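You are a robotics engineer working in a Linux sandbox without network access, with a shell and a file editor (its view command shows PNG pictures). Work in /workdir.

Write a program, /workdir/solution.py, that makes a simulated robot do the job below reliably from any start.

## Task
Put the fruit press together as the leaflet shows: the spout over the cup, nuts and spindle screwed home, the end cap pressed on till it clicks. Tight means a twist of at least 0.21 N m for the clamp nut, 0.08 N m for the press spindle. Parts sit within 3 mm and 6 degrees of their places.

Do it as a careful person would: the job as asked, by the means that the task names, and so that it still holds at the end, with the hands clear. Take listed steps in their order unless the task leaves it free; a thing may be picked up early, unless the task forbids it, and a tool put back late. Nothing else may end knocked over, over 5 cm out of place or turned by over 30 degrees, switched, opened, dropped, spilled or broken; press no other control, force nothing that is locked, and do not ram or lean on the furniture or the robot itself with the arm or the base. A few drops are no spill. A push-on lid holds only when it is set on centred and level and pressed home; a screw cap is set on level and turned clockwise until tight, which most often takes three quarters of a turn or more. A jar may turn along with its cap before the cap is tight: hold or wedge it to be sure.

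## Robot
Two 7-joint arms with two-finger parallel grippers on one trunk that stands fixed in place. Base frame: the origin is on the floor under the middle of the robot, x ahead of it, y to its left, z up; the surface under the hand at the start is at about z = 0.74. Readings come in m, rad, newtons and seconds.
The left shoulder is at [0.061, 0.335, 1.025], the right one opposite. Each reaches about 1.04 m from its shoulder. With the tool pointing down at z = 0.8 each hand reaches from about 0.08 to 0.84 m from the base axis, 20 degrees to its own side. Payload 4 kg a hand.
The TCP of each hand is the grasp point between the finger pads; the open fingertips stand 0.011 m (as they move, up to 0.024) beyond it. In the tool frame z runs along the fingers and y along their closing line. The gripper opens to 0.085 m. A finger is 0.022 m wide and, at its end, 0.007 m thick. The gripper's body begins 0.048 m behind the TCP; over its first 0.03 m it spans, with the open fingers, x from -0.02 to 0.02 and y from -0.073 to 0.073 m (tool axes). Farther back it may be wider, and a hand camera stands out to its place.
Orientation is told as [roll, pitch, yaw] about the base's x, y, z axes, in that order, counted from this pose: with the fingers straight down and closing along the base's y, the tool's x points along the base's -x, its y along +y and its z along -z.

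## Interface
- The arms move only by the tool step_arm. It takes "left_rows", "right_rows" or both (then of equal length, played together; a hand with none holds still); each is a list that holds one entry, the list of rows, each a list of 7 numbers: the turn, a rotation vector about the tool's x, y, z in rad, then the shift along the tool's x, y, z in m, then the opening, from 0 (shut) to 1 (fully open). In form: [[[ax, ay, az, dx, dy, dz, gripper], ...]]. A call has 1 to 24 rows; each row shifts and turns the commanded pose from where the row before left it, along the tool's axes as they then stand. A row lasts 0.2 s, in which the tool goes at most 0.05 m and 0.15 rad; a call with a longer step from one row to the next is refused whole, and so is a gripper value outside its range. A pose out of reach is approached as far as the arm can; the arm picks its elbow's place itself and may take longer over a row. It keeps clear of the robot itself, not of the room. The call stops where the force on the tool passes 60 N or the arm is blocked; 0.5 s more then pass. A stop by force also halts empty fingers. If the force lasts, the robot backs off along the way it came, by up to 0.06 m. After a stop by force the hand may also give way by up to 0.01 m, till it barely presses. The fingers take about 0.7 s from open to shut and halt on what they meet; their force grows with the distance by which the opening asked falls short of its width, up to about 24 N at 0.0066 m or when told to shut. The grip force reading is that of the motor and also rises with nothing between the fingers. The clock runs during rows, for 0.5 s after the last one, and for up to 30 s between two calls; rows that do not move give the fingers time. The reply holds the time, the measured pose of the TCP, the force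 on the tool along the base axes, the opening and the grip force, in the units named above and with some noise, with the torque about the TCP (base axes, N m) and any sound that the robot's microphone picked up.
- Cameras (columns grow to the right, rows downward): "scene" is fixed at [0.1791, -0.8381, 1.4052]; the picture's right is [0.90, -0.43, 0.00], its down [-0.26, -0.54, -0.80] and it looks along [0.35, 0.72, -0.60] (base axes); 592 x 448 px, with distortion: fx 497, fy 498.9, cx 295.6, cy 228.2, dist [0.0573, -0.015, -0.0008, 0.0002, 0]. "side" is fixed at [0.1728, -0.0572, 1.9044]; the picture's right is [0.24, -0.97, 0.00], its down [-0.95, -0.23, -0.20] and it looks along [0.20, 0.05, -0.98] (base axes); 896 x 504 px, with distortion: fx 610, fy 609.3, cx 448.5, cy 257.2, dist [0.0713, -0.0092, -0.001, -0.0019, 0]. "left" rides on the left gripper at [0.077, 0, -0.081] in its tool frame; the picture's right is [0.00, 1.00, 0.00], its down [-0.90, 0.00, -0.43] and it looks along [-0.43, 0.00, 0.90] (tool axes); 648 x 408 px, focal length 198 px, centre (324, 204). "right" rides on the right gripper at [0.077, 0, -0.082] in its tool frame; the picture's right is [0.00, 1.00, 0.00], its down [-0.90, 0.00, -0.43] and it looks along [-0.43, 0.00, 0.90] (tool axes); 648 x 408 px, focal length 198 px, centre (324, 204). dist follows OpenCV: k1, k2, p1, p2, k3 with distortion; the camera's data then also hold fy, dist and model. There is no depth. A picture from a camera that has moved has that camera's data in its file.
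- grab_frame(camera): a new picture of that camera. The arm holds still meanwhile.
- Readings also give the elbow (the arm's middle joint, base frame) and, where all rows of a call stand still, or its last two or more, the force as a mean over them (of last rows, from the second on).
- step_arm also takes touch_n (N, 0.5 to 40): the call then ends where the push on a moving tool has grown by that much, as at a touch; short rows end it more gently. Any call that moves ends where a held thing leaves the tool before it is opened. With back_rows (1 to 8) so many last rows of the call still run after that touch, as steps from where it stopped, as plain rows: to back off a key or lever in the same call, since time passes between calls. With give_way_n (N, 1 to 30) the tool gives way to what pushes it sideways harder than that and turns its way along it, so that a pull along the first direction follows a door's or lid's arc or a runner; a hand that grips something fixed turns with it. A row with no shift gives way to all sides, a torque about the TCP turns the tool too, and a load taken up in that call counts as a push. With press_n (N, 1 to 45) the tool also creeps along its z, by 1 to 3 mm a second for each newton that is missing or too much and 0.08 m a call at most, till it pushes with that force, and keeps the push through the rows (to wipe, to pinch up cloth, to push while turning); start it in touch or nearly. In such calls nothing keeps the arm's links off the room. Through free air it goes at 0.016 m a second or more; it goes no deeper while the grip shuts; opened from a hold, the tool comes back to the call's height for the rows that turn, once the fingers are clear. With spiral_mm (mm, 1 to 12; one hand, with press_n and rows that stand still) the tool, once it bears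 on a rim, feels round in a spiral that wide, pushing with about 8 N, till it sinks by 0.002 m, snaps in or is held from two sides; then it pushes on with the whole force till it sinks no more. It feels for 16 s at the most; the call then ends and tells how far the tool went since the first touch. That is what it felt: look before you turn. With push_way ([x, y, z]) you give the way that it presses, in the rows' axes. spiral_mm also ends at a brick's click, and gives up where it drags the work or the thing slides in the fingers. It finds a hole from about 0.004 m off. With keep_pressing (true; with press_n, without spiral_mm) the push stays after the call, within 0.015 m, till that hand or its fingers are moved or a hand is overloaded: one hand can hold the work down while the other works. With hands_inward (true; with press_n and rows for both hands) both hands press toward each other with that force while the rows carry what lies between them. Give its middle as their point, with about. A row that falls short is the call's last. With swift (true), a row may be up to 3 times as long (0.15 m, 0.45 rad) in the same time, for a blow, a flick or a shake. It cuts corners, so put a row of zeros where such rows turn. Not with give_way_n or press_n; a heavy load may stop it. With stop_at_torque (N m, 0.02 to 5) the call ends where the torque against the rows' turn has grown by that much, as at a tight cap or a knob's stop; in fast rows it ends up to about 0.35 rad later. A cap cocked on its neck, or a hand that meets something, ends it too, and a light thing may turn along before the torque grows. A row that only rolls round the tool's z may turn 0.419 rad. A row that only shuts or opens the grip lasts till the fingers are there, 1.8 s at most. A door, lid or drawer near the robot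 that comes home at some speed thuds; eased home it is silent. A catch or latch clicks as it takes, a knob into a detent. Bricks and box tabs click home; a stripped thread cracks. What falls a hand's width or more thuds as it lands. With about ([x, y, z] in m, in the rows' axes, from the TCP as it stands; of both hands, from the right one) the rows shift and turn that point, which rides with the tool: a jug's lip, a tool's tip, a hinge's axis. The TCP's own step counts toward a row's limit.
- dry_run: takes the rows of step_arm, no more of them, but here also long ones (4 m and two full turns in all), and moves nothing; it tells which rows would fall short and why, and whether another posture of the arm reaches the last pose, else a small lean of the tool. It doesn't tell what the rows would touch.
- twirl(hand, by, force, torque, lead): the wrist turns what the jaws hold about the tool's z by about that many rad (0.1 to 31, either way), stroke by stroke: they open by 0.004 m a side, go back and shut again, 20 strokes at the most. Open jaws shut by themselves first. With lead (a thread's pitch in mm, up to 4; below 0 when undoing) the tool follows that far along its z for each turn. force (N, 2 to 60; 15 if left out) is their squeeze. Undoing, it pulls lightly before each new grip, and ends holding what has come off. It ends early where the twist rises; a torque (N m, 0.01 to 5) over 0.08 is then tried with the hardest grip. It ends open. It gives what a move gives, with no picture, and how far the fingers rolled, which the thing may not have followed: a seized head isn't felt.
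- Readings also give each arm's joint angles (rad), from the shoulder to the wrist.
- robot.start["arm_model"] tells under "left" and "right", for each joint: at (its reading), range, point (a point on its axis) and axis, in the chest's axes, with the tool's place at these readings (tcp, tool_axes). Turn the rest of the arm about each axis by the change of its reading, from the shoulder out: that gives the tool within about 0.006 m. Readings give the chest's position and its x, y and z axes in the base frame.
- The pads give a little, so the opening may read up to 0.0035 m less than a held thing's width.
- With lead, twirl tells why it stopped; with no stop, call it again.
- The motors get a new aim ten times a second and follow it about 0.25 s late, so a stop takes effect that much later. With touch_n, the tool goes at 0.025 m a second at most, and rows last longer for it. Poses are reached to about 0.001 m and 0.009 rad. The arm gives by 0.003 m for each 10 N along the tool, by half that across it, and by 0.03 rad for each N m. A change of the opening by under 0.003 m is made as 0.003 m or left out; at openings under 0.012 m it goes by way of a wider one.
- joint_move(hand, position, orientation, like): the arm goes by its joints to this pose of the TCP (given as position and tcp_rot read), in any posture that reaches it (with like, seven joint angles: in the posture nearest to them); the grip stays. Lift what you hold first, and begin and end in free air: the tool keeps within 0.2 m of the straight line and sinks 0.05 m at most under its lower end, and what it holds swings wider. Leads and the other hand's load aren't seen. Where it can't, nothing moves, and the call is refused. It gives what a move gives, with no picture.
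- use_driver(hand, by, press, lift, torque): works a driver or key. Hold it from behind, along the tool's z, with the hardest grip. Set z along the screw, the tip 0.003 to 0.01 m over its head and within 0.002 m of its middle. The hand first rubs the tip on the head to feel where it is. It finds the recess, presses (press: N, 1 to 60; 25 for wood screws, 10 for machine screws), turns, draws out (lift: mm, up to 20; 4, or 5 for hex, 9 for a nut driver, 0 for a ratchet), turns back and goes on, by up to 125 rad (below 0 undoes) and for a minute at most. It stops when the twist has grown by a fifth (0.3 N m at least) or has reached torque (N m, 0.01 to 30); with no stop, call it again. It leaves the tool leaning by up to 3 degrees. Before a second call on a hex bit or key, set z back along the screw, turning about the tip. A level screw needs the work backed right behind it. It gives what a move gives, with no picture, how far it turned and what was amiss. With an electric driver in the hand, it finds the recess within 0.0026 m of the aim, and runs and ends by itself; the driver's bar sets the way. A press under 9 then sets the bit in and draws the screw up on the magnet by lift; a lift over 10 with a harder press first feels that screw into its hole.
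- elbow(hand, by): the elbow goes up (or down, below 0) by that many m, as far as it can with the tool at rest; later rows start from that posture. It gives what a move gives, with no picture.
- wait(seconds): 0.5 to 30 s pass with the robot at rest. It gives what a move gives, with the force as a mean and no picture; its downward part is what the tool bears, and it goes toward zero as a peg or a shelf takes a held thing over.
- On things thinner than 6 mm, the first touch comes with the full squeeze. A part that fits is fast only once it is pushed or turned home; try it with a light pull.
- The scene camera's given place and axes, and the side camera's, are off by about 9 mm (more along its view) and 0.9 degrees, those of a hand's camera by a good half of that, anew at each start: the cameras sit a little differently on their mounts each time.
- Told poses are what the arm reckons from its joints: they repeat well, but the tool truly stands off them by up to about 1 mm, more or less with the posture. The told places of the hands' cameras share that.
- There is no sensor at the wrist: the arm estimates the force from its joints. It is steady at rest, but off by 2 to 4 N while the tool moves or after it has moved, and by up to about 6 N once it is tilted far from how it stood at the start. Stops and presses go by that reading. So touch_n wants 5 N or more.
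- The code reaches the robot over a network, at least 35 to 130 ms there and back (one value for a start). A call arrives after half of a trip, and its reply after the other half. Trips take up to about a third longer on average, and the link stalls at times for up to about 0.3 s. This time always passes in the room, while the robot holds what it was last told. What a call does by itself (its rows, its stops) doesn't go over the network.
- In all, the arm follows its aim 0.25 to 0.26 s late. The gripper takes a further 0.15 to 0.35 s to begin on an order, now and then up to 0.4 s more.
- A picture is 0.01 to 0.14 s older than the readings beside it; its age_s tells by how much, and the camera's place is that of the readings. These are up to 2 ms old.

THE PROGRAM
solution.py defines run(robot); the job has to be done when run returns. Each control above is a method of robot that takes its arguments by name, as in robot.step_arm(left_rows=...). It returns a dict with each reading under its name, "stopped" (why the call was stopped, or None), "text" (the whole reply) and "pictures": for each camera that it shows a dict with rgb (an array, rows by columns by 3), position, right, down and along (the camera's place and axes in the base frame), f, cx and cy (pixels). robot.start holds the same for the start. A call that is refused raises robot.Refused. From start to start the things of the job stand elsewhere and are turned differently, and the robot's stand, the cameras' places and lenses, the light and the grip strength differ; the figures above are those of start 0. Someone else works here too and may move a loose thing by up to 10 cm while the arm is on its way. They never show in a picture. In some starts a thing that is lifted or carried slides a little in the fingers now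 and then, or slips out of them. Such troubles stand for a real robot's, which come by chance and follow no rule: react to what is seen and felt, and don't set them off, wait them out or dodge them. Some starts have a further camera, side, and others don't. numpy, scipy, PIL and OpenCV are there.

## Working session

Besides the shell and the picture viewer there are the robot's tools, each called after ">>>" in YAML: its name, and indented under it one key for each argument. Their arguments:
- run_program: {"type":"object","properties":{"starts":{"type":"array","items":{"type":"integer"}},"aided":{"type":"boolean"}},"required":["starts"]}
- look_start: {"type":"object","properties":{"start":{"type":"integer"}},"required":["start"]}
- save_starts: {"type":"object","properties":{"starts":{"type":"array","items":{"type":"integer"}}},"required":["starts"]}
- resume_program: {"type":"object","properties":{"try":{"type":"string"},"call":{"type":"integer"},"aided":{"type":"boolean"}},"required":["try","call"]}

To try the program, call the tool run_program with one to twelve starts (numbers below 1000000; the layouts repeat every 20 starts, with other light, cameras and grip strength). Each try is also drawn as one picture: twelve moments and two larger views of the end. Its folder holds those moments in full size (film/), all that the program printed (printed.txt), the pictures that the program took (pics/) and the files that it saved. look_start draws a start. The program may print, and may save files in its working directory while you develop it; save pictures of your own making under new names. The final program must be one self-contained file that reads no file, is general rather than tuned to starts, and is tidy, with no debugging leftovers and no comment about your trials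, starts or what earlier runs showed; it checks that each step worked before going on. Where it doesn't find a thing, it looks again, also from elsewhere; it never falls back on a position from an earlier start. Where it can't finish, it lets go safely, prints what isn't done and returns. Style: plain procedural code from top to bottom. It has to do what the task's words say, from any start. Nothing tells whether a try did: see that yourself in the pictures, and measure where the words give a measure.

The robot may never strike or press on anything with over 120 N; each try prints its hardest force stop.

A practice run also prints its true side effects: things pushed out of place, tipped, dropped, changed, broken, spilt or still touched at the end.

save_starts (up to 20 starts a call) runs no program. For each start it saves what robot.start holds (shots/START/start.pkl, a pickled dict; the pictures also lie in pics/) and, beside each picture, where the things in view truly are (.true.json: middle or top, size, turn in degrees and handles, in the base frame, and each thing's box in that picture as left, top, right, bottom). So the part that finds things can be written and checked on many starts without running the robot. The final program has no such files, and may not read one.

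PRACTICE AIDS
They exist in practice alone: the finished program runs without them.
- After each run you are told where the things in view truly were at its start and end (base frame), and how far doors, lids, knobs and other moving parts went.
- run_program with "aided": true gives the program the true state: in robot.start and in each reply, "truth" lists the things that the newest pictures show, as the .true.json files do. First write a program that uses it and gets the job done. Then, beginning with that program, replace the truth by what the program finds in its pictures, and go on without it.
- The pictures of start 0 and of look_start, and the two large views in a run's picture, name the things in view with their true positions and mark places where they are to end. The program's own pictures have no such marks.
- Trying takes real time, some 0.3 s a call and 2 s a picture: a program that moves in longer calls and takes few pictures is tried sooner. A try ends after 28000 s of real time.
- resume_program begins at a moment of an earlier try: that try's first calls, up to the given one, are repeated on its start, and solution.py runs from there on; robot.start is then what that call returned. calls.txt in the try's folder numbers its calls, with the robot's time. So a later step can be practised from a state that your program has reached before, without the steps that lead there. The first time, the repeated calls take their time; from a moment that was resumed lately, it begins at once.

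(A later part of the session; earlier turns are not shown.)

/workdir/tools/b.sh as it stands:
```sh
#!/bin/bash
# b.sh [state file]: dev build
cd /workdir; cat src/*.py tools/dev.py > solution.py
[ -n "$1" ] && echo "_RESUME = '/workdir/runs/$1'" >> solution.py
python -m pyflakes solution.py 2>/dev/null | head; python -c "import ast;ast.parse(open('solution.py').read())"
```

```bash
cd /workdir && cat src/60_plan.py src/70_look.py
```

```text
# ---------------------------------------------------------------- keeping clear

def press_parts(base):
    return [base] + [carried(base, part) for part in S.mounted]


def obstacles(*ignored):
    """The highest known point over each small cell of the table."""
    things = S.boards + S.loose + [S.base] + [carried(S.base, part) for part in S.mounted if part.kind not in ignored]
    points = np.vstack([skin_of(thing) for thing in things if thing not in ignored] + [S.leaflet] + S.bumps)
    points = points[np.argsort(-points[:, 2])]
    return points[np.unique(np.round(points[:, :2] / 0.003) @ [10000, 1], return_index=True)[1]]


def rise_needed(at, boxes, points):
    """How far these boxes, borne by a tool at this pose, must rise to be above everything; below 0 if they are."""
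    corners = at.p + corners_of(boxes).reshape(-1, 3) @ at.R.T
    rise = (floor_under(corners) - corners[:, 2]).max()
    low, high = corners.min(0) + (rise + 1e-4) * UP, corners.max(0) + UP
    local = (points[np.all((points > low) & (points < high), 1)] - at.p) @ at.R
    upward = np.where(abs(at.R[2]) < 1e-6, 1e-6, at.R[2])
    for box in boxes:
        ends = (local - box[:, None]) / upward
        enter, leave = ends.min(0).max(1), ends.max(0).min(1)
        rise = leave[leave > enter].max(initial=rise)
    return rise


def room_beside(at, widths, points):
    """The gap, up to 12 mm, that the hand keeps to all sides on its way down to this pose; None if it hits."""
    boxes, room = np.vstack([hand_boxes(width) for width in widths]), None
    for gap in np.array([0, 1.5, 3, 5, 8, 12]) * MM:
        raised = shifted(at, UP * gap * np.sin(norm(at.lean)))
        if rise_needed(raised, boxes + gap * np.array([[-1, -1, 0], [1, 1, 0]]), points) > 0:
            break
        room = gap
    return room


def safe_height(hand, at, points, gap=0.012):
    """The least height at which the hand, in this attitude, and what it holds clear everything by the gap."""
    boxes = np.vstack([hand_boxes(S.jaw[hand]), hand_boxes(jaw_width(hand))[:2]])
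    if S.held:
        skin = skin_of(S.held)
        boxes = np.vstack([boxes, [[skin.min(0), skin.max(0)]]])
    return at.p[2] + rise_needed(at, boxes + gap * np.array([[-1], [1]]), points)


def travel(hand, goal):
    """Go to this pose on a low path over all that is in the way, rising and sinking straight at its ends."""
    start, points = S.aim[hand], obstacles()
    path = [start] + line(start, goal, 0.025)
    heights = np.array([safe_height(hand, at, points) for at in path])
    if norm((goal.p - start.p)[:2]) > 0.12:
        # A loose thing may have been moved since it was seen, so pass over the tallest one wherever it may be.
        tallest = max([middle_of(part)[2] + part.shape.height / 2 for part in S.loose], default=S.table) - S.table
        heights = np.maximum(heights, [safe_height(hand, at, points[:0]) + tallest - BOARD_THICKNESS for at in path])
    if not S.held:
        heights = np.maximum(heights, [at.p[2] for at in path])
    heights = np.max([heights, np.append(heights[1:], goal.p[2]), np.append(start.p[2], heights[:-1])], 0)
    heights = np.minimum(np.maximum.accumulate(heights), np.maximum.accumulate(heights[::-1])[::-1])
    go(hand, *[at_height(at, height) for at, height in zip(path, heights)], goal)


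def wrist_offset(hand, at):
    return at.p - WRIST_TO_TCP * at.R[:, 2] - SHOULDER[hand]


def wrist_angles(hand, at):
    """The bend of the wrist and the angle of the last joint at this pose, with the elbow up."""
    offset = wrist_offset(hand, at)
    along = unit(offset)
    cosine = np.clip((norm(offset) ** 2 + FOREARM ** 2 - UPPER_ARM ** 2) / (2 * norm(offset) * FOREARM), -1, 1)
    forearm = (along * cosine - unit(UP - along * along[2]) * np.sqrt(1 - cosine ** 2)) @ turn(at.lean)
    outward = np.arctan2(offset[1], offset[0])
    outward += wrap(np.arctan2(forearm[1], forearm[0]) - outward, PI)
    return np.arccos(-forearm[2]), outward + SIDE[hand] * PI - at.yaw


def unwound(hand, at):
    """The same pose with its yaw counted so that the last joint is in its range."""
    twist = wrist_angles(hand, at)[1]
    return pose(at.p, at.yaw + twist - wrap(twist), at.lean)


def strain(hand, at, above):
    """A cost for how awkward this pose is for the arm, which also has to get so far above it."""
    nearest, farthest = sorted(norm(wrist_offset(hand, shifted(at, UP * height))) for height in (0, above))
    bend, twist = wrist_angles(hand, at)
    if nearest < LEAST_REACH or farthest > MOST_REACH or bend > 1.9 or abs(twist) > 2.8:
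        return np.inf
    tried = sum(cost for by, other, cost in S.failed
                if by == hand and norm(at.p - other.p) < 0.03 and norm(at.R - other.R).max() < 0.5)
    return (6 * norm(at.lean) ** 2 + 0.1 * twist ** 2 + 4 * max(0, 0.4 - bend) + tried
            + 30 * max(0, farthest - MOST_REACH + 0.045) + 30 * max(0, LEAST_REACH + 0.07 - nearest))


def viewpoint(hand, at):
    """The nearest pose to this one that is clear of everything and well in reach."""
    points = obstacles()
    for _ in range(30):
        at = at_height(at, max(at.p[2], safe_height(hand, at, points, 0.014)))
        offset = wrist_offset(hand, at)
        excess = norm(offset) - np.clip(norm(offset), LEAST_REACH + 0.03, MOST_REACH - 0.015)
        if abs(excess) < MM:
            break
        at = shifted(at, -excess * unit(offset * [1, 1, 0]))
    return at


# ---------------------------------------------------------------- choosing a grip

# In millimetres: the grip's distance from the axis, its height, how far the fingertips go past it, the width there.
# Further grips only serve to get a thing out of a tight place.
GRIPS = {
    "cup": [(0, 30, 14, 51)],
    "tray": [(54, 22, 7.5, 4)],
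    "basket": [(39.8, 48, 10, 4.5)],
    "strainer": [(0, 14, 4, 14)],
    "plunger": [(0, 58, 10, 26)],
    "sleeve": [(0, 45, 8, 22)],
    "yoke": [(0, 8, 6, 34)],
    "washer": [(0, 4, 2.7, 24)],
    "nut": [(0, 12.5, 7.5, 31)],
    "spindle": [(0, 43, 6, 28), (0, 19, 6, 12), (0, 64, 6, 11)],
    "wheel": [(0, 6, 4, 55)],
    "cap": [(0, 8, 4, 18)],
}


def tool_for(hand, part, held):
    """The tool pose at which a part, lying so in the tool's frame, is at this place in the room."""
    axes = part.R @ held.R.T
    return unwound(hand, pose_from(part.p - axes @ held.p, axes, 0))


def grip_on(kind, number, wall, roll, pitch, shallow=0, aside=0):
    """A way to hold a part: turned about its axis by roll and tipped about the closing line by pitch."""
    radius, height, depth, width = np.array(GRIPS[kind][number]) * MM
    tool = Record(R=spin(roll) @ turn([0, pitch, 0]) @ TOOL_DOWN)
    tool.p = spin(roll) @ [0, wall * radius, height] + tool.R @ [aside, 0, depth - shallow - tip_reach(width)]
    return Record(held=relative(tool, part_at(kind, [0, 0, 0], np.eye(3))), roll=roll, pitch=pitch, width=width,
                  number=number, style=(number, wall, pitch, shallow, aside, roll * (kind in KEYED)),
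                  cost=4 * shallow / depth + (abs(aside) / 0.006) ** 0.5 + abs(pitch) + 3 * number)


def grips_for(part):
    """All grips worth weighing. A part that leans far is taken with the closing line level."""
    hinge, tilt = lean_of(part.R[:, 2]) @ part.R, tilt_of(part)
    first = 0 if part.kind in KEYED else np.arctan2(hinge[1], hinge[0]) - PI / 2
    rolls = np.arange(0, 24, 12 if part.kind == "yoke" or tilt > 0.45 else 1) * PI / 12
    for number, (radius, *_) in enumerate(GRIPS[part.kind][:None if tilt > 1.2 else 1]):
        for wall, roll in itertools.product((1, -1) if radius else (1,), rolls):
            if part.kind == "tray" and (wall * np.cos(roll) < -0.75 or abs(wrap(roll, PI / 3)) > 0.01):
                continue  # the spout, or one of the lugs inside the wall, is there
            if tilt > 0.3 and abs(np.sin(roll)) < 0.01:
                ways = itertools.product(np.arange(-6, 7) * PI / 12, (0, 2, 4), (0, -4, 4, -7, 7))
            elif part.kind == "yoke":
                ways = itertools.product((0, -0.3, 0.3), (0, 4), (0, -25, 25))
            else:
                ways = [(0, 0, 0), (0, 2, 0), (0, 6, 0)] + [(pitch, shallow, 0) for pitch in (-0.3, 0.3) for shallow in (0, 3)]
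            for pitch, shallow, aside in ways:
                if shallow < GRIPS[part.kind][number][2]:
                    yield grip_on(part.kind, number, wall, first + roll, pitch, shallow * MM, aside * MM)


def cheapest(options, finish):
    """The best of these options; finish() adds the costs that are slow to work out, given what would be too much."""
    best = Record(cost=np.inf)
    for option in sorted(options, key=lambda option: option.cost):
        if option.cost >= best.cost:
            break
        option.cost += finish(option, best.cost - option.cost)
        best = option if option.cost < best.cost else best
    return best


def crowding(at, widths, points):
    room = room_beside(at, widths, points)
    return np.inf if room is None else 6 / (room / MM + 1.5) - 6 / 13.5


def placings(goal, grip):
    """The ways in which a part in this grip may be turned at this goal. A flat part may be set down tipped."""
    part, kind = goal.part, goal.part.kind
    if kind in KEYED and goal.seat:
        return [part_at(kind, part.p, part.R @ spin(yaw)) for yaw in ((0, PI) if kind == "yoke" else (0,))]
    flat = part.shape.height < part.shape.radius and abs(grip.pitch) > 0.2 and kind not in KEYED
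    tipped = turn([0, -np.clip(grip.pitch, -0.85, 0.85) * flat, 0]) @ spin(-grip.roll * (kind not in KEYED))
    rise = UP * flat * -(part.shape.skin @ tipped[2]).min()
    stride = 12 if tilt_of(part) > 1.2 else 1 if goal.seat else 2
    return [part_at(kind, part.p + rise, part.R @ spin(k * PI / 12) @ tipped) for k in range(0, 24, stride)]


def best_place(hand, grip, goals, points):
    """The best of these goals for a part in this grip, and the tool's pose there."""
    def finish(option, limit):
        if not option.seat and room_at(skin_of(carried(option.at, grip.held))[::9], points).min() < 0.006:
            return np.inf
        return crowding(option.at, [grip.width + 0.012], points)

    options = []
    for goal in goals:
        for at in (tool_for(hand, place, grip.held) for place in placings(goal, grip)):
            options.append(Record(seat=goal.seat, at=at, above=goal.above, cost=goal.cost + strain(hand, at, goal.above)))
    return cheapest(options, finish)


def room_at(spots, points):
    """How far each spot is from any thing, from a board's edge and from the rim of the table's known part."""
    hull = cv2.convexHull(np.vstack([footprint(thing) for thing in S.boards + [S.base]]))
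    rims = [board.p + board.shape.points * MM @ board.R.T for board in S.boards]
    taken = cKDTree(np.vstack(rims + [skin_of(S.base), points[points[:, 2] > floor_under(points) + 0.003]])[:, :2])
    return np.minimum(taken.query(spots[:, :2])[0], [cv2.pointPolygonTest(hull, spot, True) for spot in spots[:, :2]])


def free_spots(radius, points):
    """Well spread level places among the things on the table, each with the room that it leaves round this radius."""
    spots = np.mgrid[[slice(low, high, 0.015) for low, high in TABLE_PATCH.T] + [slice(0, 1)]].reshape(3, -1).T
    spots[:, 2] = floor_under(spots)
    rooms, chosen = np.minimum(room_at(spots, points) - radius, 0.04), []
    for n in np.argsort(-rooms, kind="stable")[:np.sum(rooms > min(0.008, 0.04 - radius))]:
        if all(norm(spots[n] - spot) > 0.05 for _, spot in chosen):
            chosen.append((rooms[n], spots[n]))
    return chosen


def stopovers(part, giver, takers, points):
    """Goals on the table where one hand can leave the part for another: upright, or else lying a handier way."""
    def ease(hand, spot):
        at = pose(spot + 0.05 * UP, 0)
        return strain(hand, pose(at.p, wrist_angles(hand, at)[1]), 0.06)

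    upright, lying = [], []
    for room, spot in free_spots(max(part.shape.radius, part.shape.height / 2), points):
        taker = min(takers, key=lambda hand: ease(hand, spot))
        cost = 8 + 60 * (0.04 - room) + 3 * norm(spot - part.p) + ease(giver, spot) + ease(taker, spot)
        if part.kind != "spindle":
            upright.append(Record(part=part_at(part.kind, spot, np.eye(3)), seat=None, above=0.04, cost=cost))
        if tilt_of(part) > 1.2:
            axis = spin(-SIDE[taker] * 0.9) @ unit((SHOULDER[taker] - spot) * [1, 1, 0])
            axes = np.stack([-UP, np.cross(UP, axis), axis], 1)
            place = part_at(part.kind, spot - axis * part.shape.height / 2 + UP * part.shape.radius, axes)
            lying.append(Record(part=place, seat=None, above=0.04, cost=cost + 12))
    return [goal for goals in (upright, lying) for goal in sorted(goals, key=lambda goal: goal.cost)[:6]]


def plan_move(part, seats):
    """Choose the hand, the grip and the goal for this part: one of the seats, or else a stopover on the table."""
    def finish(move, limit):
        grip, hand = move.grip, move.hand
        crowd, move.opening = min((crowding(move.at, [grip.width, grip.width + extra], points) + (0.021 - extra) * 100,
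                                   grip.width + extra) for extra in (0.021, 0.011))
        if crowd >= limit:
            return np.inf
        if (hand, grip.style) not in places:
            slanted = part.kind == "spindle" or (part.kind in ("sleeve", "yoke") and tilt_of(part) < 0.1)
            direct = grip.number == 0 and (grip.pitch == 0 or slanted)
            places[hand, grip.style] = best_place(hand, grip, seats + spots[hand] if direct else spots[hand], points)
        move.goal = places[hand, grip.style]
        return crowd + move.goal.cost

    points, plain = obstacles(part, "basket"), grip_on(part.kind, 0, 1, 0, 0)
    takers = [hand for hand in SIDE if best_place(hand, plain, seats, points).cost < np.inf]
    spots, places, moves = {hand: stopovers(part, hand, takers or SIDE, points) for hand in SIDE}, {}, []
    for way in (part, end_for_end(part)) if part.kind in ("sleeve", "washer") else (part,):
        for grip in grips_for(way) if tilt_of(way) < 2 else ():
            if (way.R @ grip.held.R.T)[2, 2] < -0.6:
                for hand in SIDE:
                    at = tool_for(hand, way, grip.held)
                    moves.append(Record(hand=hand, part=way, grip=grip, at=at, cost=grip.cost + strain(hand, at, 0.06)))
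    return cheapest(moves, finish)


# ---------------------------------------------------------------- looking

SURVEY = [(0.39, 0.50, 0.98, 0.6, 0), (0.40, 0.30, 0.98, 0.3, 0), (0.40, 0.10, 0.98, 0, 0), (0.44, 0.08, 1.04, 0, -0.5),
          (0.56, 0.06, 1.04, 0, 0), (0.60, 0.26, 1.04, 0.2, 0), (0.60, 0.48, 1.04, 0.4, 0), (0.56, 0.36, 1.04, PI, 0),
          (0.48, 0.16, 1.04, PI, 0), (0.46, 0.08, 1.04, PI, -0.5), (0.44, 0.12, 1.04, PI / 2, -0.3)]
TWO_SIDES = [(-0.01, 0.05), (-0.01, -0.05)]
ALL_SIDES = [(-0.01, 0.07), (-0.06, 0), (-0.01, -0.07), (0.03, 0)]
AROUND = [(-0.02, 0.1), (-0.09, 0.04), (-0.09, -0.04), (-0.02, -0.1), (0.05, 0)]


def home_of(hand):
    return pose([0.36, SIDE[hand] * 0.62, 1.08], SIDE[hand] * PI / 2)


def park(hand):
    """Take the hand up and out to its own side, and give the arm a plain posture there."""
    home = home_of(hand)
    if norm(S.aim[hand].p - home.p) < 0.01:
        return
    if S.base:
        travel(hand, home)
    else:
        go(hand, at_height(S.aim[hand], max(home.p[2], S.aim[hand].p[2])))
    try:
        command("joint_move", hand=hand, position=home.p.tolist(), orientation=[0, 0, home.yaw],
                like=[-0.76, 0.26, 0, 1.45, 0, 1.43, 2.33])
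        S.aim[hand] = measured(hand)
    except Trouble:
        pass
    go(hand, home)


def use(hand):
    """Make this the working hand, with the other one out of its way."""
    S.hand = "left" if hand == "right" else "right"
    park(S.hand)
    S.hand = hand


def look(hand):
    view = snap(hand)
    view.blockers = [carried(view, S.held)] if S.held else []
    return view


def look_round(hand, point, yaw, offsets, height=0.07):
    """Pictures of this point from so many places round it, given in the tool's x and y."""
    views = []
    for x, y in offsets:
        at = pose(point + UP * height, yaw)
        travel(hand, viewpoint(hand, unwound(hand, shifted(at, at.R @ [x, y, 0]))))
        views.append(look(hand))
    return views


def survey(hand):
    """Pictures of this hand's half of the table, from other places each time."""
    use(hand)
    S.jaw[hand], side, views = 0.085, SIDE[hand], []
    park(hand)
    aside = 0.025 * heading(2.4 * S.surveys[hand]) * (S.surveys[hand] > 0)
    S.surveys[hand] += 1
    for x, y, z, yaw, lean in SURVEY:
        at = pose(aside + [x, 0.06 + side * y, z], side * yaw, [0, lean, 0])
        travel(hand, viewpoint(hand, at)) if S.base else go(hand, at)
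        views.append(look(hand))
    park(hand)
    return views


def study_table():
    """Survey the table with both hands, calibrate their cameras, and find the boards, the leaflet and the parts."""
    seen_by = {hand: survey(hand) for hand in SIDE}
    pairs = {hand: matches(seen_by[hand]) for hand in SIDE}
    for hand in SIDE:
        calibrate(hand, seen_by[hand], pairs[hand], 0.03)
    views = seen_by["left"] + seen_by["right"]
    stack = survey_stack(views, *TABLE_PATCH)
    map_table(stack)
    map_leaflet(np.vstack([triangulate(*pair) for pair in pairs["left"] + pairs["right"]]))
    S.boards = find("board", 2, views, stack, [])
    bases = find("base", 1, views, stack, [])
    if not bases:
        raise Trouble("the press base is not to be seen")
    for hand in SIDE:
        # The base stands on the table, which tells how far along the fingers the camera sits.
        S.seat[hand][2] += fit(bases[0], seen_by[hand], [1, 1, 1, 0, 0, 0.3]).p[2] - S.table
        calibrate(hand, seen_by[hand], pairs[hand], 0.0001)
    S.base = refit(bases[0], views)
    S.loose = find_all(views, stack, ["stand"] + [step.kind for step in STEPS], [S.base])
    return True


def search_near(hand, kind, place, seats=()):
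    """Look for a thing round the place where it was last: on the table, in one of these seats, on the press's plate."""
    use(hand)
    place = np.array([*place[:2], S.table])
    yaw = unwound(hand, pose(place, S.aim[hand].yaw)).yaw
    views = look_round(hand, place, yaw, AROUND, 0.17)
    stack = survey_stack(views, place[:2] - 0.18, place[:2] + 0.18)
    if kind == "base":
        return find(kind, 1, views, stack, S.loose)
    for view in views:
        view.blockers = press_parts(S.base)
    seated = [fit(goal.part, views, [0.3, 0.3, 1, 0.3, 0.3, 0]) for goal in seats]
    return (find(kind, 1, views, stack, S.loose + [S.base])
            or [part for part in seated if part.score > LOOKS[kind][0] and right_colour(part, views)][:1]
            or find(kind, 1, views, stack, S.loose + press_parts(S.base)[1:]))


def search(kind, seats):
    """Look for a part that is not where it was: near there, then over the whole table."""
    if S.lost and S.lost.kind == kind:
        place = middle_of(S.lost)
        S.loose += search_near(min(SIDE, key=lambda hand: norm(place - SHOULDER[hand])), kind, place, seats)
    if not any(part.kind == kind for part in S.loose):
        views = survey("left") + survey("right")
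        wanted = ["stand"] + [step.kind for step in STEPS[len(S.mounted):]]
        S.loose = find_all(views, survey_stack(views, *TABLE_PATCH), wanted, [S.base])
        # If it is still missing, the next close look is at the press.
        S.lost = part_at(kind, S.base.p + 0.05 * heading(2.4 * S.surveys["left"]), np.eye(3))


def in_view(part, view):
    """Whether this picture still shows the part where it is thought to be."""
    return fit(part, [view], [0.1, 0.1, 0, 0, 0, 0], 1.5 * MM).score > 0.5 * LOOKS[part.kind][0]


def track(part, views, fitting=refit):
    """Bring a loose part's place up to date from new pictures."""
    by_press = norm((part.p - S.base.p)[:2]) < 0.16
    for view in views:
        view.blockers = press_parts(S.base) if by_press else []
    found = fitting(part, views)
    if not in_view(found, views[-1]):
        S.loose.remove(part)
        S.lost = part
        raise Trouble(f"the {part.kind} is not where it was")
    part.p, part.R = found.p, found.R


def press_edges(view, base):
    """The edges of the base and the yoke, as far as the parts on the press leave them in sight."""
    parts = press_parts(base)
    edges = [edges_in(view, part, [other for other in parts if other is not part])
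             for part in parts if part.kind in ("base", "yoke")]
    return [np.vstack(half) for half in zip(*edges)]


def track_press(views):
    base = fit(S.base, views, [1, 1, 0, 0, 0, 0.2 * (len(views) > 1)], edges_of=press_edges)
    if base.score < 0.2:
        S.base_moved = True
        raise Trouble("the press is not where it was")
    S.base = base


def has_slid(view, before):
    """Whether the held part shows higher or lower in this picture than in the one before."""
    mask = np.zeros_like(view.clear)
    cv2.fillConvexPoly(mask, cv2.convexHull(project(view, skin_of(S.held)).round().astype(np.int32)), 1)
    mask = (mask & view.clear) > 0
    shifts = np.arange(-10, 26)
    agreement = [np.sum(np.roll(view.edges, shift, 0)[mask] * before.edges[mask]) for shift in shifts]
    return abs(shifts[np.argmax(agreement)]) > 1 or max(agreement) < 0.12 * np.sum(before.edges[mask] ** 2)


def track_held(hand):
    """Look how the held part sits in the fingers; it may have slid or tipped since it was taken. Returns the picture."""
    view = snap(hand)
    local = Record(**vars(view))
    local.p, local.R = np.zeros(3), np.eye(3)
    seat_camera(local, S.seat[hand])
    held, down, turns = S.held, -view.R[2], 0.1 * (S.held.kind in KEYED)
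    if not S.hold_view:
        S.held, S.hold_view = fit(held, [local], [0.3, 0.1, 0, 0, 0, turns]), local
    elif has_slid(local, S.hold_view):
        free = [0.02 + abs(down[0]), 0.02, 1, 0.1, 0.5, turns]
        ways = [part_at(held.kind, held.p + down * drop, held.R) for drop in np.arange(0, 0.013, 0.004)]
        S.held, S.hold_view = max((fit(way, [local], free) for way in ways), key=score_of), local
    view.blockers = [carried(view, S.held)]
    return view
```

```bash
cd /workdir && cat src/80_handle.py src/90_main.py
```

```text
# ---------------------------------------------------------------- taking and placing

def lift(hand):
    at = S.aim[hand]
    play(hand, line(at, shifted(at, 0.012 * UP), 0.006))
    go(hand, at_height(at, max(at.p[2] + 0.015, safe_height(hand, at, obstacles()))), step=0.025, within=0.004)


def take(move, part, views):
    """Go down round the part, looking at it on the way, and shut the fingers on it."""
    hand, grip = move.hand, move.grip
    part.p, part.R = move.part.p, move.part.R
    S.jaw[hand] = move.opening
    hover = at_height(move.at, safe_height(hand, move.at, obstacles(), 0.016))
    travel(hand, hover)
    views = [view for view in views if view.hand == hand] + [look(hand)]
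    track(part, views)
    at = tool_for(hand, part, grip.held)
    go(hand, at_height(at, hover.p[2]))
    short = feel_down(hand, at, 0.005)
    go(hand, S.aim[hand] if short > 0.002 else at)
    track(part, views[-1:] + [look(hand)])
    error = relative(measured(hand), part).p - grip.held.p
    if short > 0.002:
        tips = measured(hand).p + corners_of(hand_boxes(move.opening)[:2])[:, 1::2].mean(1) @ at.R.T
        S.bumps.append(tips + 0.002 * UP)
        raise Trouble(f"something is in the way of the fingers beside the {part.kind}")
    if abs(error[0]) > 0.004 or abs(error[1]) > 0.005:
        raise Trouble(f"the {part.kind} is not between the fingers")
    set_jaw(hand, grip.width - 0.006 if part.kind == "cup" else 0)
    if abs(jaw_width(hand) + 0.001 - grip.width) > 0.0045:
        set_jaw(hand, move.opening)
        raise Trouble(f"the fingers did not shut on the {part.kind} as they should")
    S.loose.remove(part)
    S.held, S.grip, S.origin = part_at(part.kind, grip.held.p + error * [1, 0, 0.5], grip.held.R), grip, part
    S.hold_view = None
    check_hold(hand)


def check_hold(hand):
    """Make sure that the fingers still hold the part, and look at it. Returns the picture."""
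    if jaw_width(hand) < max(S.jaw[hand] + 0.001, S.grip.width - 0.008):
        S.lost, S.held = carried(measured(hand), S.held), None
        raise Trouble(f"the {S.lost.kind} has slipped out of the fingers")
    return track_held(hand)


def let_go(hand):
    """Open the fingers and rise clear. Returns where the part was let go."""
    part, S.held = carried(measured(hand), S.held), None
    set_jaw(hand, max(S.grip.width + (0.005 if part.kind == "strainer" else 0.011), 0.019))
    S.loose.append(part)
    lift(hand)
    return part


def set_down(hand, goal):
    """Put the held part down on the table."""
    place = carried(goal.at, S.grip.held)
    travel(hand, shifted(tool_for(hand, place, S.held), 0.02 * UP))
    check_hold(hand)
    at = tool_for(hand, place, S.held)
    go(hand, shifted(at, 0.012 * UP))
    if feel_down(hand, shifted(at, -0.005 * UP), 0.002) > 0.012:
        S.bumps.append(skin_of(carried(measured(hand), S.held)))
        raise Trouble(f"there is no room to set the {S.held.kind} down")
    part = let_go(hand)
    flat = laid_flat(part)[0]
    part.p, part.R = flat.p, flat.R


def line_up(hand, goal):
    """Bring the held part over its seat, by pictures of the part and of the press. Returns the tool's pose at the seat."""
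    place = relative(S.base, carried(goal.at, S.grip.held))
    travel(hand, shifted(tool_for(hand, carried(S.base, place), S.held), goal.above * UP))
    for _ in range(3):
        track_press([check_hold(hand)])
        at = tool_for(hand, carried(S.base, place), S.held)
        hover, now = shifted(at, goal.above * UP), measured(hand)
        go(hand, hover, step=0.01, within=0.0008)
        if norm(now.p - hover.p) < 0.003 and norm(now.R - hover.R).max() < 0.03:
            break
    return at


def push(hand, force, rows, **options):
    """Press straight down with this force while these rows run."""
    return play(hand, rows, press_n=force, push_way=(-S.aim[hand].R[2]).tolist(), **options)


def lower(hand, at, step):
    """Lower the held part onto its seat, feeling for the way in if it lands on a rim. Returns the height left."""
    beyond = 0.004
    left = feel_down(hand, shifted(at, -beyond * UP), 0.0025) - beyond
    if left > (step.entry + step.rest) / 2 + 0.002:
        push(hand, 8, [S.aim[hand]] * 3, spiral_mm=4)
        left = feel_down(hand, at_height(S.aim[hand], at.p[2] - beyond), 0.0025) - beyond
    return left


def screw_home(hand, at, step):
    """Turn the nut or spindle clockwise till it takes its torque. Returns whether it did."""
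    for _ in range(6):
        reply = command("twirl", hand=hand, by=16, force=15, torque=step.torque, lead=step.pitch)
        S.aim[hand], S.jaw[hand] = measured(hand), jaw_width(hand)
        if "rose to the torque asked for" in (reply["stopped"] or ""):
            return True
        if S.aim[hand].p[2] < at.p[2] - 0.002:
            break
    return False


def turn_onto_hexagon(hand, at):
    """Turn the wheel under a light push till it drops over the spindle's hexagon."""
    for _ in range(14):
        now = S.aim[hand]
        if now.p[2] < at.p[2] + 0.008:
            feel_down(hand, at_height(now, at.p[2] - 0.004), 0.002)
            return True
        turned_on = pose(now.p, now.yaw - 0.1, now.lean)
        push(hand, 6, [turned_on] * 3)
    return False


def press_cap(hand, cap):
    """Push the cap down with the shut fingertips till it clicks. Returns whether it did."""
    top = pose(cap.p + UP * (cap.shape.height + tip_reach(0)), S.aim[hand].yaw)
    set_jaw(hand, 0)
    go(hand, shifted(top, 0.01 * UP), step=0.01, within=0.0008)
    feel_down(hand, shifted(top, -0.006 * UP), 0.002)
    for force in (20, 32, 45):
        if not S.clicked:
            push(hand, force, [S.aim[hand]] * 6)
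    if not S.clicked:
        play(hand, line(S.aim[hand], shifted(S.aim[hand], -0.003 * UP), 0.0005))
    lift(hand)
    set_jaw(hand, 0.03)
    return S.clicked


def check_seat(hand, part, seat):
    """Look whether the part sits in its place. If it does it counts as mounted, if not as loose."""
    S.loose.remove(part)
    S.mounted.append(relative(S.base, part))
    try:
        views = look_round(hand, part.p + UP * part.shape.height, S.aim[hand].yaw, TWO_SIDES, 0.06)
        track_press(views)
    finally:
        S.mounted.pop()
        S.loose.append(part)
    for view in views:
        view.blockers = press_parts(S.base)
    place = carried(S.base, seat)
    axes = spin(yaw_of(part.R))
    found = max((fit(part_at(part.kind, place.p + UP * rise, axes), views, [0.3, 0.3, 0.3, 0.1, 0.1, 0.1 * (part.kind in KEYED)])
                 for rise in np.arange(0, max(0, part.p[2] - place.p[2]) + 0.003, 0.006)), key=score_of)
    if found.score < 0.5 * LOOKS[part.kind][0]:
        S.loose.remove(part)
        S.lost = part
        raise Trouble(f"the {part.kind} is not on the press")
    part.p, part.R = found.p, found.R
    miss = found.p - place.p
    turned_by = wrap(yaw_of(found.R) - yaw_of(place.R), PI) * (part.kind in KEYED)
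    return norm(miss[:2]) < (0.003 if part.kind == "cup" else 0.0045) and abs(miss[2]) < 0.0026 and tilt_of(found) < 0.08 and abs(turned_by) < 0.08


# ---------------------------------------------------------------- the job

def leaflet_step(kind, places, entry, rest=0, pitch=0, torque=0):
    """places: where the part's foot ends, in the base's frame; entry: how far above that it meets the press;
    rest: how far above it comes to rest before it is screwed, turned or pressed home. All in millimetres."""
    return Record(kind=kind, places=np.array(places) * MM, entry=entry * MM, rest=rest * MM, pitch=pitch, torque=torque)


def on_rods(height):
    return [(82, 0, height), (-82, 0, height)]


STEPS = [
    leaflet_step("cup", [(0, -93, 15)], 3),
    leaflet_step("tray", [(0, 0, 48)], 7),
    leaflet_step("basket", [(0, 0, 60)], 16),
    leaflet_step("strainer", [(0, 0, 60)], 55),
    leaflet_step("plunger", [(0, 0, 64)], 51),
    *[leaflet_step("sleeve", on_rods(95), 100)] * 2,
    leaflet_step("yoke", [(0, 0, 155)], 40),
    *[leaflet_step("washer", on_rods(171), 24)] * 2,
    *[leaflet_step("nut", on_rods(179), 16, rest=7.5, pitch=1.25, torque=0.33)] * 2,
    leaflet_step("spindle", [(0, 0, 136)], 35, rest=16, pitch=4, torque=0.15),
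    leaflet_step("wheel", [(0, 0, 187)], 22, rest=12),
    leaflet_step("cap", [(0, 0, 199)], 10, rest=2),
]


def open_seats(step):
    """The places of this step that are still empty, as goals for a move."""
    goals = []
    for place in step.places:
        if step.kind in ("strainer", "plunger"):
            place = np.append(next(part.p[:2] for part in S.mounted if part.kind == "basket"), place[2])
        if not any(part.kind == step.kind and norm(part.p - place) < 0.02 for part in S.mounted):
            seat = part_at(step.kind, place, np.eye(3))
            goals.append(Record(seat=seat, part=carried(S.base, seat), above=step.entry + 0.015, cost=0))
    return goals


def engaged(part, step):
    """The empty seat that this part is already on its way into, if any."""
    return [goal for goal in open_seats(step) if tilt_of(part) < 0.12 and norm((part.p - goal.part.p)[:2]) < 0.0024
            and part.p[2] < goal.part.p[2] + (step.entry + step.rest) / 2]


def choose_move(part, step):
    """Plan the next move of this part, and make sure that the arm can reach both its ends."""
    for _ in range(8):
        move = plan_move(part, engaged(part, step) or open_seats(step))
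        if move.cost == np.inf:
            break
        use(move.hand)
        barred = [(move.hand, at, 20) for at, above in ((move.at, 0.06), (move.goal.at, move.goal.above))
                  if not in_reach(move.hand, shifted(at, UP * above), at)]
        if not barred:
            S.move = move
            return move
        S.failed += barred
    S.bumps, S.failed = [], []
    S.loose.remove(part)
    S.lost = part
    raise Trouble(f"no way to take the {part.kind} was found")


def attempt(step):
    """Take one part of this step a stage further. Returns True once it is mounted."""
    if not any(part.kind == step.kind for part in S.loose):
        search(step.kind, open_seats(step))
    parts = [part for part in S.loose if part.kind == step.kind]
    if not parts:
        raise Trouble(f"no {step.kind} is to be seen")
    part = max(parts, key=lambda part: part.p[2] - tilt_of(part) / 10)
    move = choose_move(part, step)
    plain = tilt_of(part) < 0.05
    views = look_round(move.hand, middle_of(part) + UP * part.shape.height / 2, move.at.yaw, TWO_SIDES if plain else ALL_SIDES)
    track(part, views, settle)
    move = choose_move(part, step)
    hand, goal = move.hand, move.goal
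    under_way = engaged(part, step)
    take(move, part, views)
    if under_way:
        at = at_height(S.aim[hand], S.aim[hand].p[2] - part.p[2] + under_way[0].part.p[2])
    else:
        lift(hand)
        if not goal.seat:
            set_down(hand, goal)
            return False
        at = line_up(hand, goal)
        S.clicked = False
    if lower(hand, at, step) > (step.entry + step.rest) / 2 + 0.002:
        raise Trouble(f"the {step.kind} does not go in")
    if step.torque:
        fast = norm(at.lean) < 0.1 and screw_home(hand, at, step)
    else:
        fast = step.kind != "wheel" or turn_onto_hexagon(hand, at)
    part = let_go(hand)
    if step.kind == "cap":
        fast = press_cap(hand, part)
    if not (check_seat(hand, part, goal.seat) and fast):
        return False
    S.loose.remove(part)
    S.mounted.append(relative(S.base, part) if part.kind == "basket" else goal.seat)
    return True


def recover():
    """Bring the working hand up and clear, and put down what it still holds."""
    hand = S.hand
    S.aim[hand] = measured(hand)
    if not S.base:
        return
    if S.move:
        S.failed += [(hand, S.move.at, 2), (hand, S.move.goal.at, 2)]
        S.move = None
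    lift(hand)
    if S.held:
        check_hold(hand)
        points = obstacles()
        goal = best_place(hand, S.grip, stopovers(S.origin, hand, [hand], points), points)
        set_down(hand, goal if goal.cost < np.inf else Record(at=tool_for(hand, S.origin, S.grip.held)))
    if S.base_moved:
        S.base_moved = False
        S.base = (search_near(hand, "base", S.base.p) + [S.base])[0]


def persist(name, tries, action, *arguments):
    """Repeat an action till it reports success, and recover from each trouble. Returns whether it succeeded."""
    for _ in range(tries):
        try:
            if S.troubled:
                recover()
            S.troubled, S.move = False, None
            if action(*arguments):
                return True
        except Trouble as trouble:
            print(f"{name}: {trouble}")
            S.troubled = True
    return False


def clear_hands():
    for hand in (S.hand, *SIDE):
        park(hand)
    return True


def build():
    for step in STEPS[len(S.mounted):]:
        if not persist(step.kind, 14, attempt, step):
            break
        print(f"{step.kind}: in place")


def run(robot):
    S.robot, S.reading, S.table = robot, robot.start, 0.74
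    S.aim = {hand: measured(hand) for hand in SIDE}
    S.jaw = {hand: 0.085 for hand in SIDE}
    S.seat = {hand: np.zeros(6) for hand in SIDE}
    S.surveys = {hand: 0 for hand in SIDE}
    S.boards, S.loose, S.mounted, S.bumps, S.failed = [], [], [], [], []
    S.base = S.held = S.lost = S.move = None
    S.base_moved = S.troubled = S.clicked = False
    S.hand = "right"
    if persist("survey", 3, study_table):
        build()
    if not persist("hands", 5, clear_hands):
        print("The hands could not be taken clear.")
    if len(S.mounted) < len(STEPS):
        print("Not done:", ", ".join(step.kind for step in STEPS[len(S.mounted):]))
```

```bash
cd /workdir && tools/b.sh && tail -3 solution.py && cat tools/brief.py
```

```text
    _say('end'); _pk.dump(_views, open('views.pkl', 'wb'))
_RESUME = None
_QUICK = True
import sys,re
# only the unusual lines of a log
for name in sys.argv[1:]:
    print('-----',name); last=None
    for l in open(f'/workdir/runs/{name}/log.txt'):
        l=l.rstrip(); show=False
        if '== attempt' in l: last=l.split()[3]
        m=re.search(r'err\[([^\]]*)\] T(\d+)',l); e=[float(x) for x in m.group(1).split()] if m else None
        tilt=re.search(r'tilt (\d+)',l)
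        if '##' in l and 'in place' not in l or 'SLID' in l or 'Error' in l or 'seat False' in l or 'spiral' in l or 'end' in l.split()[-1:] : show=True
        if 'RELAY' in l and 'track' in prev: show=True
        if e and (' held ' in l or ' track ' in l or ' press ' in l or ' seat ' in l) and (max(map(abs,e))>2.5 or abs(int(tilt.group(1))-int(m.group(2)))>4): show=True
        m=re.search(r'last ([\d.]+)',l)
        if m and float(m.group(1))<0.2: show=True
        if 'twirl' in l and 'stopped' in l and 'torque asked' not in l: show=True
        if 'press_n' in l and last=='cap' and 'snap' not in l: show=True
        if ' find ' in l and '[]' in l: show=True
        if show: print(re.sub(r' +',' ',l).replace('; the commanded pose is now the measured one','')[:190])
        prev=l
```

>>> run_program:
  starts: [20,22,24,27]
  aided: true

```text
start 20: the program ran to its end; ended at 1060 s after 644 calls; force stops 0; side effects: none; picture: runs/020_start20/film.png
truly, at the start (base frame, m): press base middle [0.494, 0.021, 0.837], turned 0.0 degrees; juice cup middle [0.533, -0.388, 0.768], turned 88.0 degrees; juice tray middle [0.572, 0.449, 0.763], turned -4.0 degrees; press basket middle [0.435, 0.264, 0.777], turned -97.0 degrees; strainer disc middle [0.407, 0.467, 0.756], turned 173.0 degrees; plunger middle [0.44, 0.373, 0.785], turned 90.0 degrees; yoke bar middle [0.609, -0.288, 0.758], turned -92.0 degrees; hand wheel middle [0.37, -0.301, 0.756], turned -23.0 degrees; spacer sleeve middle [0.583, -0.476, 0.77], turned 154.0 degrees; thick washer middle [0.355, -0.221, 0.752], turned 8.0 degrees; spacer sleeve middle [0.538, -0.241, 0.78], turned 88.0 degrees; thick washer middle [0.47, -0.239, 0.754], turned 88.0 degrees; press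 spindle middle [0.536, -0.311, 0.787], turned 88.0 degrees; end cap middle [0.442, -0.285, 0.759], turned 163.0 degrees; clamp nut middle [0.386, -0.441, 0.749], turned -122.0 degrees; clamp nut middle [0.586, -0.136, 0.751], turned -130.0 degrees
truly, at the end (base frame, m): press base middle [0.494, 0.021, 0.837], turned 0.0 degrees; juice cup middle [0.494, -0.042, 0.773], turned 178.0 degrees; juice tray middle [0.494, 0.037, 0.802], turned -1.0 degrees; press basket middle [0.495, 0.051, 0.827], turned -128.0 degrees; strainer disc middle [0.495, 0.051, 0.81], turned 82.0 degrees; plunger middle [0.494, 0.051, 0.839], turned 65.0 degrees; yoke bar middle [0.494, 0.051, 0.903], turned -180.0 degrees; hand wheel middle [0.493, 0.051, 0.933], turned 11.0 degrees; spacer sleeve middle [0.576, 0.051, 0.865], turned -129.0 degrees; thick washer middle [0.575, 0.051, 0.915], turned 159.0 degrees; spacer sleeve middle [0.412, 0.051, 0.865], turned 114.0 degrees; thick washer middle [0.412, 0.05, 0.915], turned 112.0 degrees; press spindle middle [0.494, 0.051, 0.912], turned 129.0 degrees; end cap middle [0.494, 0.051, 0.949], turned -152.0 degrees; clamp nut middle [0.412, 0.051, 0.936], turned 13.0 degrees; clamp nut middle [0.576, 0.051, 0.936], turned -151.0 degrees
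washer: the washer does not go in

start 22: the program ran to its end; ended at 1393 s after 791 calls; force stops 0; side effects: none; picture: runs/020_start22/film.png
truly, at the start (base frame, m): press base middle [0.443, 0.144, 0.837], turned -89.0 degrees; juice cup middle [0.438, -0.242, 0.768], turned 90.0 degrees; juice tray middle [0.473, 0.58, 0.764], turned -130.0 degrees; press basket middle [0.498, 0.413, 0.777], turned 113.0 degrees; strainer disc middle [0.334, 0.417, 0.76], turned 86.0 degrees; plunger middle [0.309, 0.525, 0.785], turned 7.0 degrees; yoke bar middle [0.51, -0.14, 0.758], turned -90.0 degrees; hand wheel middle [0.385, -0.366, 0.746], turned 174.0 degrees; spacer sleeve middle [0.272, 0.226, 0.77], turned -11.0 degrees; thick washer middle [0.301, 0.285, 0.744], turned 169.0 degrees; spacer sleeve middle [0.438, -0.095, 0.78], turned 90.0 degrees; thick washer middle [0.378, -0.086, 0.754], turned 81.0 degrees; press spindle middle [0.454, -0.135, 0.764], turned -49.0 degrees; end cap middle [0.399, -0.189, 0.759], turned 35.0 degrees; clamp nut middle [0.283, -0.167, 0.759], turned 170.0 degrees; clamp nut middle [0.235, -0.229, 0.749], turned 14.0 degrees
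truly, at the end (base frame, m): press base middle [0.443, 0.144, 0.837], turned -89.0 degrees; juice cup middle [0.38, 0.142, 0.773], turned 77.0 degrees; juice tray middle [0.459, 0.144, 0.802], turned -90.0 degrees; press basket middle [0.472, 0.143, 0.827], turned 81.0 degrees; strainer disc middle [0.473, 0.143, 0.81], turned 42.0 degrees; plunger middle [0.473, 0.144, 0.839], turned -67.0 degrees; yoke bar middle [0.472, 0.144, 0.903], turned -89.0 degrees; hand wheel middle [0.472, 0.145, 0.933], turned -168.0 degrees; spacer sleeve middle [0.471, 0.227, 0.865], turned 7.0 degrees; thick washer middle [0.475, 0.063, 0.915], turned 140.0 degrees; spacer sleeve middle [0.475, 0.063, 0.865], turned 112.0 degrees; thick washer middle [0.471, 0.227, 0.915], turned 128.0 degrees; press spindle middle [0.472, 0.144, 0.912], turned -174.0 degrees; end cap middle [0.472, 0.144, 0.949], turned 77.0 degrees; clamp nut middle [0.471, 0.226, 0.936], turned -145.0 degrees; clamp nut middle [0.475, 0.063, 0.936], turned -15.0 degrees
spindle: the fingers did not shut on the spindle as they should
spindle: something is in the way of the fingers beside the spindle
spindle: no way to take the spindle was found
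spindle: something is in the way of the fingers beside the spindle
cap: the cap is not where it was

start 24: the program ran to its end; ended at 1441 s after 824 calls; force stops 0; side effects: none; picture: runs/020_start24/film.png
truly, at the start (base frame, m): press base middle [0.44, 0.096, 0.837], turned -156.0 degrees; juice cup middle [0.488, -0.292, 0.768], turned 90.0 degrees; juice tray middle [0.602, 0.495, 0.763], turned -115.0 degrees; press basket middle [0.498, 0.307, 0.777], turned -157.0 degrees; strainer disc middle [0.338, 0.313, 0.76], turned -50.0 degrees; plunger middle [0.357, 0.46, 0.785], turned 3.0 degrees; yoke bar middle [0.56, -0.19, 0.758], turned -90.0 degrees; hand wheel middle [0.474, -0.405, 0.746], turned 103.0 degrees; spacer sleeve middle [0.38, -0.259, 0.78], turned -26.0 degrees; thick washer middle [0.709, -0.268, 0.744], turned 66.0 degrees; spacer sleeve middle [0.47, -0.14, 0.78], turned -147.0 degrees; thick washer middle [0.42, -0.145, 0.754], turned 90.0 degrees; press spindle middle [0.449, -0.212, 0.764], turned 97.0 degrees; end cap middle [0.496, -0.182, 0.759], turned -167.0 degrees; clamp nut middle [0.321, -0.145, 0.759], turned -142.0 degrees; clamp nut middle [0.287, -0.281, 0.749], turned -127.0 degrees
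truly, at the end (base frame, m): press base middle [0.44, 0.096, 0.837], turned -156.0 degrees; juice cup middle [0.414, 0.153, 0.773], turned 114.0 degrees; juice tray middle [0.446, 0.082, 0.802], turned -153.0 degrees; press basket middle [0.452, 0.07, 0.827], turned 173.0 degrees; plunger middle [0.451, 0.07, 0.839], turned -63.0 degrees; yoke bar middle [0.452, 0.069, 0.903], turned -156.0 degrees; hand wheel middle [0.452, 0.069, 0.933], turned 123.0 degrees; spacer sleeve middle [0.377, 0.035, 0.865], turned 14.0 degrees; thick washer middle [0.378, 0.036, 0.915], turned 122.0 degrees; spacer sleeve middle [0.527, 0.102, 0.865], turned -125.0 degrees; thick washer middle [0.527, 0.103, 0.915], turned 138.0 degrees; press spindle middle [0.452, 0.069, 0.912], turned 176.0 degrees; end cap middle [0.452, 0.069, 0.949], turned 158.0 degrees; clamp nut middle [0.527, 0.103, 0.936], turned -100.0 degrees; clamp nut middle [0.377, 0.035, 0.936], turned -163.0 degrees; basket board middle [0.466, 0.385, 0.745], turned -90.0 degrees
tray: the fingers did not shut on the tray as they should
spindle: the spindle is not where it was

start 27: the program ran to its end; ended at 1000 s after 685 calls; force stops 0; side effects: none; picture: runs/020_start27/film.png
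truly, at the start (base frame, m): press base middle [0.492, 0.017, 0.837], turned -96.0 degrees; juice cup middle [0.488, -0.392, 0.768], turned 90.0 degrees; juice tray middle [0.506, 0.458, 0.759], turned -150.0 degrees; press basket middle [0.556, 0.233, 0.777], turned -105.0 degrees; strainer disc middle [0.33, 0.258, 0.76], turned 66.0 degrees; plunger middle [0.36, 0.394, 0.785], turned -170.0 degrees; yoke bar middle [0.56, -0.29, 0.758], turned -90.0 degrees; hand wheel middle [0.306, -0.276, 0.756], turned 83.0 degrees; spacer sleeve middle [0.346, -0.055, 0.77], turned 110.0 degrees; thick washer middle [0.346, 0.046, 0.744], turned -32.0 degrees; spacer sleeve middle [0.488, -0.245, 0.78], turned 90.0 degrees; thick washer middle [0.399, -0.249, 0.754], turned 165.0 degrees; press spindle middle [0.461, -0.302, 0.764], turned 15.0 degrees; end cap middle [0.393, -0.292, 0.759], turned 122.0 degrees; clamp nut middle [0.292, 0.025, 0.749], turned 110.0 degrees; clamp nut middle [0.382, -0.457, 0.749], turned 172.0 degrees
truly, at the end (base frame, m): press base middle [0.492, 0.017, 0.837], turned -96.0 degrees; juice cup middle [0.429, 0.023, 0.773], turned 155.0 degrees; juice tray middle [0.508, 0.016, 0.802], turned -97.0 degrees; press basket middle [0.522, 0.014, 0.827], turned -126.0 degrees; strainer disc middle [0.522, 0.015, 0.81], turned 45.0 degrees; plunger middle [0.522, 0.014, 0.839], turned 137.0 degrees; yoke bar middle [0.523, 0.014, 0.903], turned -96.0 degrees; hand wheel middle [0.306, -0.276, 0.756], turned 83.0 degrees; spacer sleeve middle [0.53, 0.097, 0.865], turned 136.0 degrees; thick washer middle [0.515, -0.068, 0.915], turned -58.0 degrees; spacer sleeve middle [0.513, -0.067, 0.865], turned 151.0 degrees; thick washer middle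 [0.528, -0.111, 0.744], turned 8.0 degrees; press spindle middle [0.461, -0.303, 0.764], turned -54.0 degrees; end cap middle [0.393, -0.292, 0.759], turned 122.0 degrees; clamp nut middle [0.292, 0.025, 0.749], turned 110.0 degrees; clamp nut middle [0.382, -0.457, 0.749], turned 172.0 degrees
sleeve: the right hand has met something (stopped in row 4 (right hand): the held thing left the tool; the commanded pose is now the measured one)
sleeve: the sleeve has slipped out of the fingers
washer: the right hand has met something (stopped in row 13 (right hand): the held thing left the tool; the commanded pose is now the measured one)
washer: the washer has slipped out of the fingers
washer: no way to take the washer was found
washer: no way to take the washer was found
washer: no way to take the washer was found
washer: no way to take the washer was found
washer: no way to take the washer was found
washer: no way to take the washer was found
washer: no way to take the washer was found
washer: no way to take the washer was found
washer: no way to take the washer was found
washer: no way to take the washer was found
washer: no way to take the washer was found
washer: no way to take the washer was found
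washer: no way to take the washer was found
washer: no washer is to be seen
Not done: washer, nut, nut, spindle, wheel, cap
```

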